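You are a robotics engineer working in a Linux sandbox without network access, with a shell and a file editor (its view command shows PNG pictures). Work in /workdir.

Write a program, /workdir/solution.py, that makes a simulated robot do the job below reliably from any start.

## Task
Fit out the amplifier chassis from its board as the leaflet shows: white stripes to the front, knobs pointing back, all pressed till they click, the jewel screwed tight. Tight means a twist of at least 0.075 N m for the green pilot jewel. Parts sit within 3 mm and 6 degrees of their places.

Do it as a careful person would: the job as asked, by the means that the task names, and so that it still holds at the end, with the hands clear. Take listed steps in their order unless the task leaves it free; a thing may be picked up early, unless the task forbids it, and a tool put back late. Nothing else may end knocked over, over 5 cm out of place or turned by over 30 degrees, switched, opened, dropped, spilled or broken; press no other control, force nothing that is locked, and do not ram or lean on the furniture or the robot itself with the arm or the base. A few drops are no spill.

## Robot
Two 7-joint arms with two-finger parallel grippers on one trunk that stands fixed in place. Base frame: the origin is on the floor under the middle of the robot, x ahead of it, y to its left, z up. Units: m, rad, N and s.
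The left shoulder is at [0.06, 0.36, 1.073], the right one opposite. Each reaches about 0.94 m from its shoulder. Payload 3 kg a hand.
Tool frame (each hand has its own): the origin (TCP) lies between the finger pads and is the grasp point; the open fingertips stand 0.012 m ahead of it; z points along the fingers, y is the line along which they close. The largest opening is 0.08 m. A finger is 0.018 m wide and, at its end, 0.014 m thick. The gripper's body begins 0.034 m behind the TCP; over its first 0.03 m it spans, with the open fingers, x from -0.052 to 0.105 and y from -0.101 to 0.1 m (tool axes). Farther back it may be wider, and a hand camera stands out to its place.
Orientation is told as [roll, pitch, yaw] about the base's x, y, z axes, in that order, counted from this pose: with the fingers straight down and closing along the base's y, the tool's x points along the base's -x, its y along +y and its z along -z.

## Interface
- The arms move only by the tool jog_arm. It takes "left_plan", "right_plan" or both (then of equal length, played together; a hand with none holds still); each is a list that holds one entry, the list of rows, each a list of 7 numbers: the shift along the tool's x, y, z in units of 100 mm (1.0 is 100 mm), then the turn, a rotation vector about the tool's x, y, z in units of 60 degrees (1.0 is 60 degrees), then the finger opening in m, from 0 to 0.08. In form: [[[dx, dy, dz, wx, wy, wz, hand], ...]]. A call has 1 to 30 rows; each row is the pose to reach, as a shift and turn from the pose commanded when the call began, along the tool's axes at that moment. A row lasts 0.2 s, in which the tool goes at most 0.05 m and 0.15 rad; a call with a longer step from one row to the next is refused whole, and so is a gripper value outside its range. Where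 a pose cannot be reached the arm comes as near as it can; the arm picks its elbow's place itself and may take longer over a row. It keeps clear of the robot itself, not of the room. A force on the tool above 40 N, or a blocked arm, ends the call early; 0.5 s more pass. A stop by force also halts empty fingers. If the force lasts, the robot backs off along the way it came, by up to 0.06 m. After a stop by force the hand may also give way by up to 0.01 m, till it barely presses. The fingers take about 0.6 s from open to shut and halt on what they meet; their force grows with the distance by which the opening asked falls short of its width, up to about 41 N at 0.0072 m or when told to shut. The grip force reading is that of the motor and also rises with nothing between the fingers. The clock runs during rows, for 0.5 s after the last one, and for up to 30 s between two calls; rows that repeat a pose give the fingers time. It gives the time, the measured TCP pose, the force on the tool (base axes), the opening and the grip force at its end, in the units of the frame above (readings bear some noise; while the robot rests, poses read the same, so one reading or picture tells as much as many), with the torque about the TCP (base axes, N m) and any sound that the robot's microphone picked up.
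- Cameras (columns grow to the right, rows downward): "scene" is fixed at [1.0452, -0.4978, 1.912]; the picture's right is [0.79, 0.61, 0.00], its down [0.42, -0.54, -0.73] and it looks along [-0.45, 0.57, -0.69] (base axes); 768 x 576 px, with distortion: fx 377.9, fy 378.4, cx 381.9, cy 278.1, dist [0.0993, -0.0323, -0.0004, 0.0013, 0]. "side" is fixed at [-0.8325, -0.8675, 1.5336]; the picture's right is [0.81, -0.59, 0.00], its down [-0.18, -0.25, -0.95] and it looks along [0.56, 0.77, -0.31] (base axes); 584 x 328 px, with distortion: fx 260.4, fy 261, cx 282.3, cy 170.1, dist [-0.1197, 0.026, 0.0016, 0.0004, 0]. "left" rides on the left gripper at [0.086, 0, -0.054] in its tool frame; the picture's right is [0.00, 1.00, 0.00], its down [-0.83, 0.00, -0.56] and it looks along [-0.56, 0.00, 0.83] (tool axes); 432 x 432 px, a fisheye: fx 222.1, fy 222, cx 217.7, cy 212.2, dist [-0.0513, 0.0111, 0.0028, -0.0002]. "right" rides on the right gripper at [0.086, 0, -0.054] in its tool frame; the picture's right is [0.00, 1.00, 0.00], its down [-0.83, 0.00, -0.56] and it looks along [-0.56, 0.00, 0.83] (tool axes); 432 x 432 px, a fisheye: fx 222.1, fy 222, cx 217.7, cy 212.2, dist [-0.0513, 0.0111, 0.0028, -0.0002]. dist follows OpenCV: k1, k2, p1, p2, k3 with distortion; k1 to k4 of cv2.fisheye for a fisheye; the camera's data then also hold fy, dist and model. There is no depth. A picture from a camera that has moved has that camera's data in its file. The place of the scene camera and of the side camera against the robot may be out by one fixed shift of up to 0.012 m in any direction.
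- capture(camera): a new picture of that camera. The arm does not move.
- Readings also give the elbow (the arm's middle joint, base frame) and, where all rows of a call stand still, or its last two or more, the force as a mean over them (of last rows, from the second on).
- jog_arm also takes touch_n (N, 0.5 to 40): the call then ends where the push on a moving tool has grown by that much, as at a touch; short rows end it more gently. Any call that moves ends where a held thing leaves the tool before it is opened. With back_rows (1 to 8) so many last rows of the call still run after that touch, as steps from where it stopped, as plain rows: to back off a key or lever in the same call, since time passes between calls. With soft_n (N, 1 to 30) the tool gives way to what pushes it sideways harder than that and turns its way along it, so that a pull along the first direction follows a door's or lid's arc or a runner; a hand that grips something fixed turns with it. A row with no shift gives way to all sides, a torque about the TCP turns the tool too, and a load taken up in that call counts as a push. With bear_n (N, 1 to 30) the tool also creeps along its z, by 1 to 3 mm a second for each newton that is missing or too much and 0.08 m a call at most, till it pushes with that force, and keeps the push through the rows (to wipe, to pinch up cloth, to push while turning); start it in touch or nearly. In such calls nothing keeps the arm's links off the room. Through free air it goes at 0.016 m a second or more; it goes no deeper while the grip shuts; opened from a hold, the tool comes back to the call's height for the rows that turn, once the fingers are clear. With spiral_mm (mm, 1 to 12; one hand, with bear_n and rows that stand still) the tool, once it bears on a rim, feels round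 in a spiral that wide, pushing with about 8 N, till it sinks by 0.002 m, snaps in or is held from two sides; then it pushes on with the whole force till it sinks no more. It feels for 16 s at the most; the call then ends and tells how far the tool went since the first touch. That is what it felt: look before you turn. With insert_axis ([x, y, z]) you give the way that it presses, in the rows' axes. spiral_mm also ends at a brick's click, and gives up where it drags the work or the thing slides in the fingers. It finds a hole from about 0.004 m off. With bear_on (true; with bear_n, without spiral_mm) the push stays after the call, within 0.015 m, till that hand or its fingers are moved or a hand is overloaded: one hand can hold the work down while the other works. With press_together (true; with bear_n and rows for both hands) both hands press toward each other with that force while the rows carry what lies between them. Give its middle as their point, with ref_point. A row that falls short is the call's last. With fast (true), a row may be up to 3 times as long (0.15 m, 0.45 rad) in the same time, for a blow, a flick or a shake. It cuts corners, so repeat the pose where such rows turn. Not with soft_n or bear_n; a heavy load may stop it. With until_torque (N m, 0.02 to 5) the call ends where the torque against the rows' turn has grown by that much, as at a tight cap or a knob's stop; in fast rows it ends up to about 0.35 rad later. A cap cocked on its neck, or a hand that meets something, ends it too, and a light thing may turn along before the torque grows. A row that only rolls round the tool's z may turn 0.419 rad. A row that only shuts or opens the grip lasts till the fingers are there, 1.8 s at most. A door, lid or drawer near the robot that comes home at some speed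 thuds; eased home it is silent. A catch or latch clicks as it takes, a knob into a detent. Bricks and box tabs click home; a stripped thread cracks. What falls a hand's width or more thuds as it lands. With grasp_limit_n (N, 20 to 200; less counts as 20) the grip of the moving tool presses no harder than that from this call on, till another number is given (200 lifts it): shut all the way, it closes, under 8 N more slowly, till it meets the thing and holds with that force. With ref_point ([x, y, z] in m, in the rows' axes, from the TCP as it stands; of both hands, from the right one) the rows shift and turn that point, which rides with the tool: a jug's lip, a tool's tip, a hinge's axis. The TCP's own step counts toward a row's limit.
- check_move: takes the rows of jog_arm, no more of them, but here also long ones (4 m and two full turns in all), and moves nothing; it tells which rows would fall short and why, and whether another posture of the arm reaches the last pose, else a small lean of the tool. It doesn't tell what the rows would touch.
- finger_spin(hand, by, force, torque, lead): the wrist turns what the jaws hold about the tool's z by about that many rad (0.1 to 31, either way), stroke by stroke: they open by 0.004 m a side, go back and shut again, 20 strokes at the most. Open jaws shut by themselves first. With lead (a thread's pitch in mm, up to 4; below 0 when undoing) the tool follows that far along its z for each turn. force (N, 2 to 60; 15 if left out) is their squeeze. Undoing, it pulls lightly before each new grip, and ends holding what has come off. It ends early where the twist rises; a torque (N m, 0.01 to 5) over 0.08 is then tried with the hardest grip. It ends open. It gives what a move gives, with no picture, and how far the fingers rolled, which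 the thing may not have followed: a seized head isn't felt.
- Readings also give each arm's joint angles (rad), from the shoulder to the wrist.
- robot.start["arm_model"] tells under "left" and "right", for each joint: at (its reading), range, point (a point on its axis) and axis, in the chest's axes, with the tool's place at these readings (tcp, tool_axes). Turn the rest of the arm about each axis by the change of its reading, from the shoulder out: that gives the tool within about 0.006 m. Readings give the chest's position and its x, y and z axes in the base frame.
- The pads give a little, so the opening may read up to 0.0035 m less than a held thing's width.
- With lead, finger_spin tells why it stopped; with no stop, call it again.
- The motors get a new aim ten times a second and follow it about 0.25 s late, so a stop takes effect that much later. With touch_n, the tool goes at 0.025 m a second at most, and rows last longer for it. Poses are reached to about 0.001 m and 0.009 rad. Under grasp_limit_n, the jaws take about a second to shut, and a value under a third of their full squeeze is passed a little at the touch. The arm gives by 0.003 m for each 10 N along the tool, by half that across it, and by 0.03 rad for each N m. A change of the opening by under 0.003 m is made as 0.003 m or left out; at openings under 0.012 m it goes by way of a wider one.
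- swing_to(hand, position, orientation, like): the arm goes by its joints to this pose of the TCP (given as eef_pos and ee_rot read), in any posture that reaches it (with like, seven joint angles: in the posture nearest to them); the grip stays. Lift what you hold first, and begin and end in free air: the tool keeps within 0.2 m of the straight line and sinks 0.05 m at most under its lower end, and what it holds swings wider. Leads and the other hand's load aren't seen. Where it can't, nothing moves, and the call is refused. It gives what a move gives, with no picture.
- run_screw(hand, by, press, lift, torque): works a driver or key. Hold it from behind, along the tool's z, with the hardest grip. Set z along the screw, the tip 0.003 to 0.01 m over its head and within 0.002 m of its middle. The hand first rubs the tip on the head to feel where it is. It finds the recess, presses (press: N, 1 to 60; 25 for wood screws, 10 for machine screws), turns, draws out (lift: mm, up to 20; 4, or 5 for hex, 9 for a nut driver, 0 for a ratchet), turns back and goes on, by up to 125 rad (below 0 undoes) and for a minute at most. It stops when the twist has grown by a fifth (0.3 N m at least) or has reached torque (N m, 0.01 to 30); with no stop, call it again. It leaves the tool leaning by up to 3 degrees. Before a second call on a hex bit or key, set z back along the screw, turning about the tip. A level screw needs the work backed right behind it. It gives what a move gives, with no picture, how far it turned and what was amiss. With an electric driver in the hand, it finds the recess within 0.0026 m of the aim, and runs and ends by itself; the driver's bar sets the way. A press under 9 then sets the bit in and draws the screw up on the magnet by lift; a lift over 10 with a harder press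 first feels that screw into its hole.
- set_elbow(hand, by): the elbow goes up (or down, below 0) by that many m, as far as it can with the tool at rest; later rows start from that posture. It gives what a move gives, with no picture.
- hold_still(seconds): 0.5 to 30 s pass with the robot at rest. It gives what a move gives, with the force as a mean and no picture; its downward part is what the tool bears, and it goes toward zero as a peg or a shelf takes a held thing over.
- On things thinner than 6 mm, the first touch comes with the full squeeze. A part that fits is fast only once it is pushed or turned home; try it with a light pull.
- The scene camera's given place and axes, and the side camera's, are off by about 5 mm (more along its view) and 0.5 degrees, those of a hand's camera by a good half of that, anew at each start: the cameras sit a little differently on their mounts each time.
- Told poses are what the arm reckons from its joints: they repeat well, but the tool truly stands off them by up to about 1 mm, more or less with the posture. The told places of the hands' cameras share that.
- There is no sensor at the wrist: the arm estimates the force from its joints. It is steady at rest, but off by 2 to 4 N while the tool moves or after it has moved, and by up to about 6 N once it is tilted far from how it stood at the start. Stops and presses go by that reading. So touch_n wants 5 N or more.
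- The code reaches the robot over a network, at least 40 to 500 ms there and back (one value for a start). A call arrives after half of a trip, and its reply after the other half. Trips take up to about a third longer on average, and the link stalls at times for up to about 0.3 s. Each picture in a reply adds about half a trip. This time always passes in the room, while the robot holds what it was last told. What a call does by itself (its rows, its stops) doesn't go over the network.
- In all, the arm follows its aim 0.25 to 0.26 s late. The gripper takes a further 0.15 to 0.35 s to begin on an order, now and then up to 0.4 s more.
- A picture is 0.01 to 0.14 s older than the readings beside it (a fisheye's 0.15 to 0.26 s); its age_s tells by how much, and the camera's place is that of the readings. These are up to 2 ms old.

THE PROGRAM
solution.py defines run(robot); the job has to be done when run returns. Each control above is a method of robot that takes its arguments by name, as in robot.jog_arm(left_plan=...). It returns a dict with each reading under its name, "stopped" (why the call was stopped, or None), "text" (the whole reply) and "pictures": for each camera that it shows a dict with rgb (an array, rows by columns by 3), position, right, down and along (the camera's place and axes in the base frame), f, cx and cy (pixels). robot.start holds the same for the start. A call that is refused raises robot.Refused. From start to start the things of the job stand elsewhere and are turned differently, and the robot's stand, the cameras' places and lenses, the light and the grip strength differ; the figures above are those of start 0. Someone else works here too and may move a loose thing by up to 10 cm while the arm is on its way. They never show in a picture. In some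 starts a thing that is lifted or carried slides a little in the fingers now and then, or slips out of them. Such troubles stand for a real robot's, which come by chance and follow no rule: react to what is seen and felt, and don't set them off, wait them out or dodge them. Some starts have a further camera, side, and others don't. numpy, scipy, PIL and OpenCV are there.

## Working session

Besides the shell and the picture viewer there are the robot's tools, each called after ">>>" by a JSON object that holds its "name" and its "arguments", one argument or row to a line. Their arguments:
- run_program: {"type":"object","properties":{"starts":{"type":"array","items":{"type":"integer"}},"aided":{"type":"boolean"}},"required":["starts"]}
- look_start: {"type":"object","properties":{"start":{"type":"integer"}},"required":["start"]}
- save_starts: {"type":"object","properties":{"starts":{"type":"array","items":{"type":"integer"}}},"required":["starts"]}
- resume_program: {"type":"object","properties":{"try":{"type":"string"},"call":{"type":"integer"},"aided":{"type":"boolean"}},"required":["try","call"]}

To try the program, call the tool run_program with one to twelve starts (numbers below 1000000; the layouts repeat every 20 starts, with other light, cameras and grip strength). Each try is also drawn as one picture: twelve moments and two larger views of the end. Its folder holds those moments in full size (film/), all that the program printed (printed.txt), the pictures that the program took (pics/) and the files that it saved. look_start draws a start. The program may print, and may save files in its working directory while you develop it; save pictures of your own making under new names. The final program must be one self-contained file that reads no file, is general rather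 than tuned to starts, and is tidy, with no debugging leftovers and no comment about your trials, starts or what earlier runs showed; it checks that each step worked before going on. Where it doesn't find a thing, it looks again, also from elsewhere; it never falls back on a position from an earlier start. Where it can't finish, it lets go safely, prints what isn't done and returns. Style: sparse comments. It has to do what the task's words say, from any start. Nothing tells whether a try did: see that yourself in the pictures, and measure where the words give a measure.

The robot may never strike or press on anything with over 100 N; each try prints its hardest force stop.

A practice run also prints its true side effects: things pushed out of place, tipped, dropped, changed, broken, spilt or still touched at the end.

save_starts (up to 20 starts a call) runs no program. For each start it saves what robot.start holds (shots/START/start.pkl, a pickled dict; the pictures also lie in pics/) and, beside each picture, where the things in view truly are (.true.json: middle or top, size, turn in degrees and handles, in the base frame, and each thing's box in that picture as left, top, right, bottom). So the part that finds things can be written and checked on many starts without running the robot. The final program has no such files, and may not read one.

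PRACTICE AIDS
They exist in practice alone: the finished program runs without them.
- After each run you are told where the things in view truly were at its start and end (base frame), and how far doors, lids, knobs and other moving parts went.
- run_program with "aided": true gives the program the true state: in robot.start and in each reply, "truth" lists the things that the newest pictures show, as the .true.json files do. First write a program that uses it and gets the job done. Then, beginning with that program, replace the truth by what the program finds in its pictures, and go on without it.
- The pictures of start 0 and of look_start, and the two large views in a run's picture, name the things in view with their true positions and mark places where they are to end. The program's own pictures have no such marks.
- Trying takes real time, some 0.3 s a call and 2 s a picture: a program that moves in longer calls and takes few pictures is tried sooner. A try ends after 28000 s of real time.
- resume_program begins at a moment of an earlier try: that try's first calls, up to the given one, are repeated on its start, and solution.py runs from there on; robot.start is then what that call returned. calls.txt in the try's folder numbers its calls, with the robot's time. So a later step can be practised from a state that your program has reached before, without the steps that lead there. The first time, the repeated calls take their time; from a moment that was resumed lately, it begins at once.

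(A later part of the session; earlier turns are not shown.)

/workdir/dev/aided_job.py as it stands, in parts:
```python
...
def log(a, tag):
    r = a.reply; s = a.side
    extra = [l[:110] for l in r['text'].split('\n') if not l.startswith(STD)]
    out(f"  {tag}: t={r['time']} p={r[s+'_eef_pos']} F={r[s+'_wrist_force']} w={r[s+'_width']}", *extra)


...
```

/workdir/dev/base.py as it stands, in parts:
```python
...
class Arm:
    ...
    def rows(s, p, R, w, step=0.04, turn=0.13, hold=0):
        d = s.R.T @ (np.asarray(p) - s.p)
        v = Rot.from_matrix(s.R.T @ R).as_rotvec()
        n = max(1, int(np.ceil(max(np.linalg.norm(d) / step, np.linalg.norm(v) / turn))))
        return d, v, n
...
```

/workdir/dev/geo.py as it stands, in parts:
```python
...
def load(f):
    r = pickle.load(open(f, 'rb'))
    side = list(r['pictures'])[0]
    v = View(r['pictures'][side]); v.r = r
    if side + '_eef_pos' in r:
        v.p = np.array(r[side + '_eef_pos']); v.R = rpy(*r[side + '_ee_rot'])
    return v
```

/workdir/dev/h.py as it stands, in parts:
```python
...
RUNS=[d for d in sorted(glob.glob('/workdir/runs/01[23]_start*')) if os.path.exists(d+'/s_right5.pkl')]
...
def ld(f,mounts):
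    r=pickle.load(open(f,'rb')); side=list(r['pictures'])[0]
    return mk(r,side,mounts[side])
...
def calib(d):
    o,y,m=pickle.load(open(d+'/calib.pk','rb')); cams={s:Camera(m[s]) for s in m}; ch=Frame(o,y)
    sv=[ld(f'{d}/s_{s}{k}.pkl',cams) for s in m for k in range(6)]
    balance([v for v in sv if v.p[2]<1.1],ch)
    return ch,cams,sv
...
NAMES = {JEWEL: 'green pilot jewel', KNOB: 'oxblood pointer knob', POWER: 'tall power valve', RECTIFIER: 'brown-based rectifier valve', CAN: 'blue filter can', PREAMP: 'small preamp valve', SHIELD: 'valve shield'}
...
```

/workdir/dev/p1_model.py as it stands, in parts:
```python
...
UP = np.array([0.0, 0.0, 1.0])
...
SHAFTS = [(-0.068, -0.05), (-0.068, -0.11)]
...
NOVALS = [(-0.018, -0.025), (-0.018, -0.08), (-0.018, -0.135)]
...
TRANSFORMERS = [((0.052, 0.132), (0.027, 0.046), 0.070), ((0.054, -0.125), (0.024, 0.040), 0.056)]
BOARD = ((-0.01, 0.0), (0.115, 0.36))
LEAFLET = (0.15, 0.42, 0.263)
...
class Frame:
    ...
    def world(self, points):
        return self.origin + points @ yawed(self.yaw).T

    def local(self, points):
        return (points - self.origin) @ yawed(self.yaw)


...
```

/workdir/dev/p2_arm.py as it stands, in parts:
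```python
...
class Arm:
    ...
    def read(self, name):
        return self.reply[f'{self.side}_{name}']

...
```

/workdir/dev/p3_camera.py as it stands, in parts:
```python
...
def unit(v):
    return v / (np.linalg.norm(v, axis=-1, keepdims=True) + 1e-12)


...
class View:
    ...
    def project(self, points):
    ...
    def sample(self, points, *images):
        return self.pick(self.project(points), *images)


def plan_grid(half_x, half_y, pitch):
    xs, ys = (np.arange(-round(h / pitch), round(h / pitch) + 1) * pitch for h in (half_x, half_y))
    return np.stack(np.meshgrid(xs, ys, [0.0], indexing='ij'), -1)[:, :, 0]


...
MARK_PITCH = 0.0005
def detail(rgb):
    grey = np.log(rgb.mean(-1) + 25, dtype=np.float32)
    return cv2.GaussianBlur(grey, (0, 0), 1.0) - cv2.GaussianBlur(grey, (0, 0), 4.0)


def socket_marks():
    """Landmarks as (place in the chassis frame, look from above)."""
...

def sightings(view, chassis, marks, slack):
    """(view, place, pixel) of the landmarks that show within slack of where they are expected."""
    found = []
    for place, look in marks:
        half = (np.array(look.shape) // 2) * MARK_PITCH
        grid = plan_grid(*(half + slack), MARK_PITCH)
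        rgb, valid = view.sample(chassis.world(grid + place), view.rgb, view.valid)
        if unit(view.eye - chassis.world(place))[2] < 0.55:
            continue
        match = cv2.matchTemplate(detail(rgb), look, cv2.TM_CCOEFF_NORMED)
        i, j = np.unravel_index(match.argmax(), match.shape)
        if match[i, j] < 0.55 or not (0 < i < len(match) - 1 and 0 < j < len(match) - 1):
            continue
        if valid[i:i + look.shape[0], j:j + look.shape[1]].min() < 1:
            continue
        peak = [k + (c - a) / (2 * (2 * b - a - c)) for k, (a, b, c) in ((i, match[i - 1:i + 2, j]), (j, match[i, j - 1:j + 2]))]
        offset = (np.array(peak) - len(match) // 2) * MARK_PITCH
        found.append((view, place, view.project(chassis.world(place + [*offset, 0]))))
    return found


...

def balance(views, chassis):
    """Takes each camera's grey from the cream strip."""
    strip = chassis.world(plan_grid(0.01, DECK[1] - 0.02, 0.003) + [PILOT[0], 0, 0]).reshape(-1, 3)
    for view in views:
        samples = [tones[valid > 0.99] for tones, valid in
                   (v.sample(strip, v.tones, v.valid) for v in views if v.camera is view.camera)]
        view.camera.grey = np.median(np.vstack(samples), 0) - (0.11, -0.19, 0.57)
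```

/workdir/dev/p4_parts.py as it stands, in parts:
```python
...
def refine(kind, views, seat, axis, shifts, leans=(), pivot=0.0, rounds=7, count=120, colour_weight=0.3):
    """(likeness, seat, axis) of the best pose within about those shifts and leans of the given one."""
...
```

View /tmp/m.png

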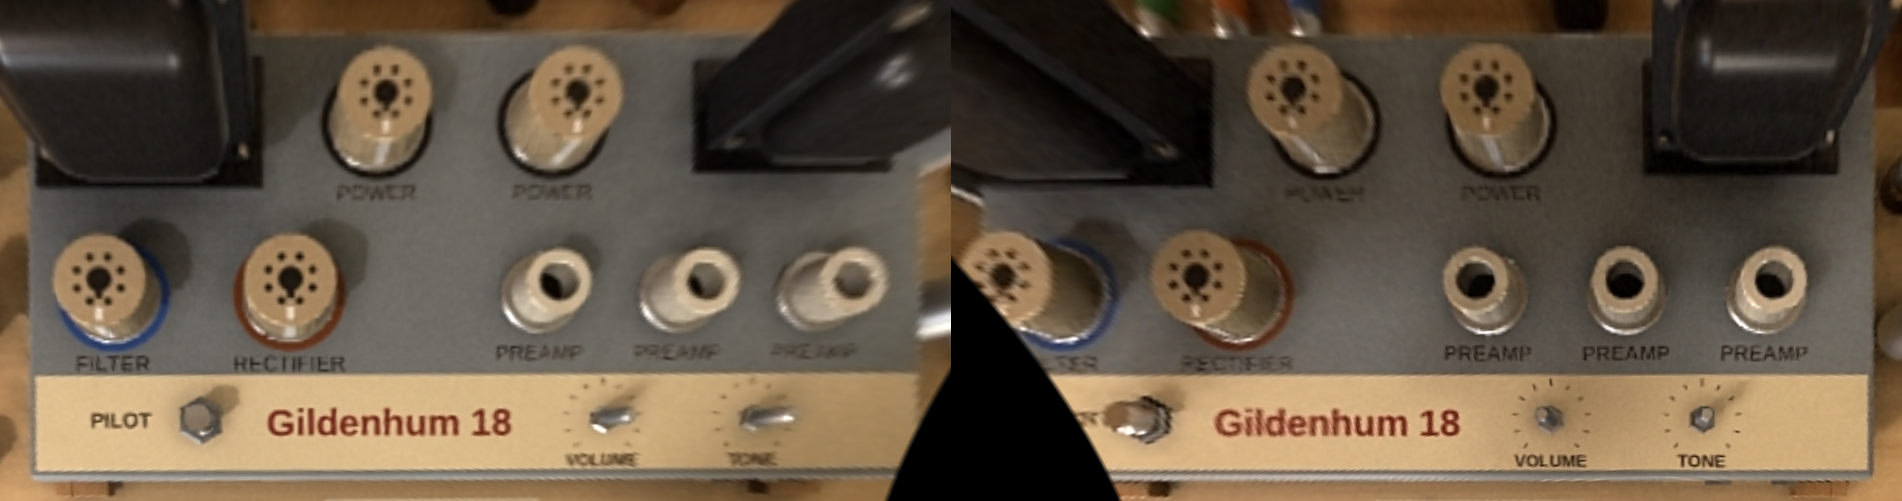

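```bash
cd /workdir/dev; python - <<'E'
s=open('p3_camera.py').read()
s=s.replace('''def sightings(''','''def printed_marks(views, chassis):
    """Landmarks learnt from the lettering, each from the nearest view."""
    marks = []
    for x, y, half_x, half_y in LETTERING:
        place = np.array([x, y, 0])
        view = min(views, key=lambda v: np.linalg.norm(v.eye - chassis.world(place)))
        grid = plan_grid(half_x + 12 * MARK_PITCH, half_y + 12 * MARK_PITCH, MARK_PITCH)
        marks.append((place, detail(view.sample(chassis.world(grid + place), view.rgb)[0])[12:-12, 12:-12]))
    return marks


def sightings(''')
s=s.replace('''def balance(''','''def drift(view, chassis, marks):
    """How far the chassis has slid, as (x, y, yaw); None if too little of it shows."""
    seen = sightings(view, chassis, marks, 0.005)
    if len(seen) < 3:
        return None
    places, pixels = (np.array(column) for column in list(zip(*seen))[1:])

    def residuals(x):
        frame = Frame(chassis.origin + [*x[:2], 0], chassis.yaw + x[2])
        return np.r_[(view.project(frame.world(places)) - pixels).ravel() / 0.6, x[2] / 0.002]

    fit = least_squares(residuals, np.zeros(3), loss='cauchy', x_scale=0.001)
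    return fit.x if (np.abs(fit.fun[:-1].reshape(-1, 2)).max(1) < 2).sum() >= 3 else None


def balance(''')
open('p3_camera.py','w').write(s)
s=open('p1_model.py').read()
s=s.replace('''BOARD = (''','''LETTERING = ([(-0.069, y, 0.008, 0.013) for y in (-0.002, 0.022, 0.046, 0.07, 0.142)]
             + [(-0.084, y, 0.005, 0.016) for _, y in SHAFTS] + [(-0.042, y, 0.005, 0.019) for _, y in NOVALS])
BOARD = (''')
open('p1_model.py','w').write(s)
E
cat > /tmp/b3.py <<'E'
import sys; sys.path.insert(0,'/workdir/dev')
from h import *
from collections import defaultdict
res=defaultdict(list)
for d in RUNS[4:]:
    ch,cams,sv=calib(d); marks=socket_marks()+printed_marks([v for v in sv if v.p[2]<1.1],ch); line=[]
    for f in sorted(glob.glob(d+'/v0*.pkl')):
        r=pickle.load(open(f,'rb'))
        if r['tag'] not in('over','done'): continue
        v=ld(f,cams); t=[t for t in r['truth'] if 'chassis' in t['name']]
        if not t or abs(v.p[1]-0.05)>0.18: continue
        x=drift(v,ch,marks); key=(r['kind'],r['tag'],round(v.p[1],2) if 0 else 0)
        if x is None: res[key].append([np.nan]*3); continue
        t=t[0]; e=np.r_[(ch.origin[:2]+x[:2]-np.array(t['centre'][:2])-[0.0017,0])*1000,np.degrees(ch.yaw+x[2])-t['yaw']-90]
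        res[key].append(e)
        if np.abs(e[:2]).max()>1.8: print(f[-22:],key,e,t['centre'])
for key in sorted(res):
    a=np.array(res[key]); print(key,len(a),np.isfinite(a[:,0]).sum(),'mean',np.nanmean(a,0),'sd',np.nanstd(a,0))
E
python /tmp/b3.py 2>/dev/null
```

```text
s/013_start11/v011.pkl ('knob', 'over', 0) [ 0.38  1.87 -0.17] [0.764, 0.049, 0.954]
s/013_start11/v048.pkl ('preamp valve', 'over', 0) [ 0.16  1.93 -0.17] [0.764, 0.049, 0.954]
s/013_start15/v020.pkl ('power valve', 'done', 0) [-0.71 -2.05  0.04] [0.764, 0.05, 0.954]
s/013_start16/v012.pkl ('knob', 'over', 0) [-1.01  2.25  0.08] [0.766, 0.049, 0.954]
s/013_start16/v013.pkl ('knob', 'done', 0) [-1.26  2.17  0.06] [0.766, 0.049, 0.954]
s/013_start16/v053.pkl ('preamp valve', 'over', 0) [-1.64  1.89  0.11] [0.766, 0.049, 0.954]
s/013_start16/v065.pkl ('shield', 'over', 0) [-1.89  1.55  0.07] [0.766, 0.049, 0.954]
s/013_start16/v066.pkl ('shield', 'done', 0) [-1.81  1.55  0.09] [0.766, 0.049, 0.954]
ns/013_start5/v011.pkl ('knob', 'over', 0) [-0.18  1.91  0.05] [0.763, 0.05, 0.954]
ns/013_start5/v036.pkl ('filter can', 'done', 0) [-0.77  2.11  0.05] [0.763, 0.05, 0.954]
ns/013_start7/v016.pkl ('knob', 'done', 0) [-1.98 -0.4   0.06] [0.764, 0.05, 0.954]
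ns/013_start7/v019.pkl ('power valve', 'over', 0) [-0.3  -2.08  0.01] [0.764, 0.05, 0.954]
ns/013_start7/v020.pkl ('power valve', 'done', 0) [-0.53 -1.94 -0.03] [0.764, 0.05, 0.954]
ns/013_start7/v027.pkl ('power valve', 'over', 0) [-0.94 -2.07  0.05] [0.764, 0.05, 0.954]
ns/013_start7/v055.pkl ('shield', 'over', 0) [-0.04 -1.89 -0.37] [0.764, 0.05, 0.954]
('filter can', 'done', 0) 11 11 mean [ 0.11  0.16 -0.09] sd [0.51 0.99 0.12]
('filter can', 'over', 0) 11 11 mean [ 0.28  0.1  -0.05] sd [0.41 0.67 0.13]
('jewel', 'done', 0) 22 13 mean [ 0.49 -0.13 -0.09] sd [0.36 0.86 0.12]
('jewel', 'over', 0) 22 19 mean [ 0.58 -0.02 -0.07] sd [0.37 0.55 0.13]
('knob', 'done', 0) 22 13 mean [-0.31  0.36 -0.03] sd [0.85 1.1  0.12]
('knob', 'over', 0) 22 8 mean [ 0.25  0.8  -0.11] sd [0.68 0.97 0.13]
('power valve', 'done', 0) 21 21 mean [-0.11 -0.18 -0.09] sd [0.91 1.15 0.13]
('power valve', 'over', 0) 21 21 mean [-0.13 -0.22 -0.07] sd [0.88 1.17 0.13]
('preamp valve', 'done', 0) 33 33 mean [-0.08  0.09 -0.16] sd [0.65 0.83 0.13]
('preamp valve', 'over', 0) 33 33 mean [-0.13  0.25 -0.13] sd [0.62 0.8  0.13]
('rectifier', 'done', 0) 11 11 mean [-0.01 -0.01 -0.17] sd [0.59 0.82 0.08]
('rectifier', 'over', 0) 11 11 mean [ 0.07 -0.06 -0.2 ] sd [0.58 0.86 0.1 ]
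('shield', 'done', 0) 32 32 mean [-0.06  0.04 -0.16] sd [0.67 0.89 0.13]
('shield', 'over', 0) 32 32 mean [ 0.01 -0.08 -0.18] sd [0.62 0.89 0.12]
```

```bash
cd /workdir/dev; cat > /tmp/b4.py <<'E'
import sys; sys.path.insert(0,'/workdir/dev')
from h import *
from collections import defaultdict
K={k.name:k for k in NAMES}; rows=[]; names=[]
for d in RUNS[4:]:
    ch,cams,sv=calib(d); marks=socket_marks()+printed_marks([v for v in sv if v.p[2]<1.1],ch)
    c0=np.array([t for t in sv[4].r['truth'] if 'chassis' in t['name']][0]['centre'])
    for f in sorted(glob.glob(d+'/v0*.pkl')):
        r=pickle.load(open(f,'rb'))
        if r['tag']!='over': continue
        v=ld(f,cams); k=K[r['kind']]; t=[t for t in r['truth'] if 'chassis' in t['name']]
        ts=[t for t in r['truth'] if t['name']==NAMES[k] and np.linalg.norm(np.array(t['centre'])-v.p)<0.04]
        if not t or abs(v.p[1]-0.05)>0.18 or not ts or r[v.side+'_width']<k.waist: continue
        x=drift(v,ch,marks)
        if x is None: continue
        tp=min(ts,key=lambda t:np.linalg.norm((np.array(t['centre'])-v.p)[:2])); fw=unit(np.cross(v.R[:,1],UP)); B=np.array([fw,v.R[:,1]])[:,:2]
        sc,s,a=refine(k,[v],v.p-UP*k.grip,UP,[0.0012*fw,0.002*UP,0.0005*v.R[:,1]],[0.02*fw],pivot=k.grip)
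        loc=ch.local(v.p); true_sock=np.array([0.765,0.05])+(np.array(t[0]['centre'])-c0)[:2]+loc[:2]
        e_static=ch.world(loc)[:2]+(np.array(t[0]['centre'])-c0)[:2]-true_sock
        e_drift=Frame(ch.origin+[*x[:2],0],ch.yaw+x[2]).world(loc)[:2]-true_sock
        e_nom=v.p[:2]-tp['centre'][:2]; e_fit=(s+a*(k.height-k.pins)/2)[:2]-tp['centre'][:2]; e_seat=s[:2]-tp['centre'][:2]
        rows.append(np.r_[B@e_static,B@e_drift,B@e_nom,B@e_fit,B@e_seat]*1000); names.append(k.name)
a=np.array(rows); S,D,N,F,G=(a[:,i:i+2] for i in (0,2,4,6,8)); rms=lambda e:np.sqrt((e**2).mean(0))
for n,e in dict(static_nom=S-N,drift_nom=D-N,static_fit=S-F,drift_fit=D-F,drift_seat=D-G,half=(S+D)/2-(N+F)/2,halfd=D-(N+F)/2).items(): print(n,'mean',e.mean(0),'rms',rms(e),'max',np.abs(e).max(0))
names=np.array(names)
for n in set(names): print(n,(D-F)[names==n].mean(0),(D-F)[names==n].std(0),(D-G)[names==n].mean(0))
E
python /tmp/b4.py 2>/dev/null
```

```text
static_nom mean [-0.24 -0.12] rms [0.9 0.6] max [2.52 1.61]
drift_nom mean [-0.15  0.15] rms [0.96 0.86] max [2.56 2.45]
static_fit mean [-0.7  -0.41] rms [1.24 0.64] max [3.56 1.59]
drift_fit mean [-0.61 -0.14] rms [1.21 0.7 ] max [3.51 1.9 ]
drift_seat mean [-0.52 -0.14] rms [1.13 0.7 ] max [3.28 1.9 ]
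half mean [-0.43 -0.13] rms [0.93 0.57] max [2.46 1.45]
halfd mean [-0.38  0.01] rms [0.97 0.72] max [2.64 2.18]
rectifier [ 0.24 -0.4 ] [0.52 0.52] [ 0.63 -0.4 ]
shield [-1.76  0.14] [0.67 0.65] [-1.1   0.14]
filter can [-0.36 -0.26] [0.31 0.44] [-0.75 -0.26]
power valve [-0.45 -0.67] [0.73 0.38] [-1.2  -0.67]
preamp valve [-0.13  0.29] [0.81 0.71] [0.06 0.29]
knob [-1.14 -0.26] [0.99 0.42] [-0.97 -0.26]
jewel [-0.1  -0.47] [1.03 0.56] [-0.16 -0.47]
```

```bash
cd /workdir/runs; python - <<'E'
import glob,re,collections
rows=collections.defaultdict(list)
for f in sorted(glob.glob('013*/log.txt')):
    cur=None
    for l in open(f):
        m=re.match(r'(\w[\w ]*) (left|right) \[',l)
        if m: cur=[m[1],'']; continue
        if cur is None: continue
        sn='!' if 'snap' in l else ''
        if m:=re.match(r'  OFFSET .*\] ([\d.]+)',l): cur[1]+=f'o{m[1]} '
        elif m:=re.match(r'  touch ([-\d.]+)',l): cur[1]+=f't{m[1]}{sn} '
        elif m:=re.match(r'  (straight|spiral|press|HARD) \[(.*?)\]',l): cur[1]+=f"{m[1][:2]}{m[2].split()[2]}{sn} "
        elif m:=re.match(r'    true done.*off \[(.*?)\] yaw (\S+) tilt (\d+)',l):
            if int(m[3])>1: cur[1]+=f'TILT{m[3]}'
            if cur[1].startswith('o'): rows[cur[0]].append(cur[1])
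for k,v in rows.items():
    if k!='jewel': print(k,':',' | '.join(sorted(v)[len(v)//4:]))
E
```

```text
knob : o0.0 t1.9 pr0.6!  | o0.0 t13.4 st13.3 sp1.3!  | o0.0 t2.0 pr0.!  | o0.0 t2.0 pr0.5!  | o0.0 t2.0 pr0.7!  | o0.0 t2.2 pr-0.7!  | o0.7 t1.3 pr-3.7!  | o0.7 t1.3 pr1.2 HA0.8  | o0.7 t1.5 pr-3.!  | o0.7 t1.7 pr-0.3!  | o0.7 t1.7 pr0.2!  | o0.7 t10.4 st1.7 pr0.1!  | o0.7 t11.1 st1.7 pr0.5!  | o0.7 t12.3 st12.2 sp0.6!  | o0.7 t12.6 st2.2 pr0.6!  | o0.7 t2.2 pr0.9!  | o0.7 t4.1 pr-0.1! 
power valve : o0.0 t12.7 st12.6 sp-0.3!  | o0.0 t13.2 st13.1 sp0.2!  | o0.0 t6.5 pr-0.4!  | o0.0 t6.8 pr-0.4!  | o0.0 t8.6 pr-0.8!  | o1.4 t11.3 st5.5 pr0.4!  | o1.4 t11.7 st5.5 pr0.4!  | o1.4 t12.6 st12.6 sp-0.1!  | o1.4 t12.8 st12.8 sp-0.2!  | o1.4 t13.2 st13.1 sp0.!  | o1.4 t5.4 pr-0.5!  | o1.4 t6.6 pr0.7!  | o1.4 t6.8 pr0.2!  | o1.4 t7.0 pr0.3!  | o1.4 t7.2 pr0.1!  | o1.4 t9.3 pr0.! 
rectifier : o0.7 t12.5 st12.5 sp-0.6!  | o0.7 t5.7 pr-0.6!  | o0.7 t5.7 pr0.!  | o0.7 t5.8 pr-0.1!  | o0.7 t5.9 pr-0.8!  | o0.7 t6.1 pr-0.6!  | o0.7 t6.2 pr0.1!  | o0.7 t6.4 pr-0.4!  | o0.7 t6.6 pr-0.5! 
filter can : o1.4 t1.5 pr0.1!  | o1.4 t1.8 pr-0.1!  | o1.4 t1.8 pr-0.3!  | o1.4 t11.7 st1.2 pr-0.6!  | o1.4 t11.7 st11.7 sp-1.1!  | o1.4 t12.0 st12. sp-0.4!  | o1.4 t12.1 st1.6 pr0.3!  | o1.4 t12.4 st12.4 sp-0.3!  | o1.4 t12.7 st12.7 sp0.2! 
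preamp valve : o0.0 t7.7 st4.1 pr-0.3!  | o0.0 t8.1 st4.2 pr0.5!  | o0.0 t8.1 st4.5 sp1.5! TILT3 | o0.7 t10.7! st10.7  | o0.7 t5.2 st1.2 pr-3.6!  | o0.7 t5.2 st5.1 sp-5.7! TILT2 | o0.7 t5.8 st-1.!  | o0.7 t6.3 st3.5 pr-1.!  | o0.7 t6.7 st3.9 pr0.1!  | o0.7 t6.8 st0.9!  | o0.7 t7.1 st3.5 pr-0.7!  | o0.7 t7.2 st1.!  | o0.7 t7.3 st3.9 pr0.!  | o1.4 t7.5 st-0.1!  | o2.1 t5.8 st5.8 sp-2.4!  | o2.1 t5.9 st5.8 sp-3.9!  | o2.1 t5.9 st5.9 sp-2.6!  | o2.1 t6.5 st6.5 sp-1.3!  | o2.1 t6.7 st6.6 sp0.2!  | o2.1 t6.9 st0.4!  | o2.1 t7.1 st3.1 pr-1.!  | o2.1 t7.2 st3.4 pr-0.9!  | o2.1 t7.4 st7.4 sp0.8! TILT3 | o2.1 t7.6 st4.1 pr-0.4!  | o2.1 t7.9 st4.8 sp1.1! 
shield : o0.0 t9.7 st9.3 sp-0.2!  | o0.0 t9.8 st9.7 sp-0.1!  | o0.7 t10.0 st9.9 sp-0.2!  | o1.4 t0.8 pr-0.6!  | o1.4 t1.5 pr0.2!  | o1.4 t1.7 pr0.5!  | o1.4 t10.1 st10. sp1.3 pr0.2!  | o1.4 t10.1 st10.1 sp0.!  | o1.4 t10.1 st10.1 sp9.6 pr9.4 HA9.3 TILT2 | o1.4 t10.1 st9.9 sp0.3!  | o1.4 t10.5 st10.4 sp-0.1!  | o1.4 t9.7 st9.6 sp-0.3!  | o1.4 t9.8 st9.7 sp-1.8!  | o1.4 t9.9 st9.8 sp-0.2!  | o2.1 t10.0 st10. sp-0.1!  | o2.1 t10.0 st10. sp-0.2!  | o2.1 t10.4 st10.4 sp0.5!  | o2.1 t10.5 st10.5 sp0.6!  | o2.1 t12.0 st9.5 sp-0.1!  | o2.1 t12.7 st10. sp-0.3!  | o2.1 t13.4 st12.5 sp-0.4!  | o2.1 t9.1 st8.8 sp-0.9!  | o2.1 t9.5 st9.4 sp-0.5!  | o2.1 t9.9 st9.9 sp-0.6! 
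```

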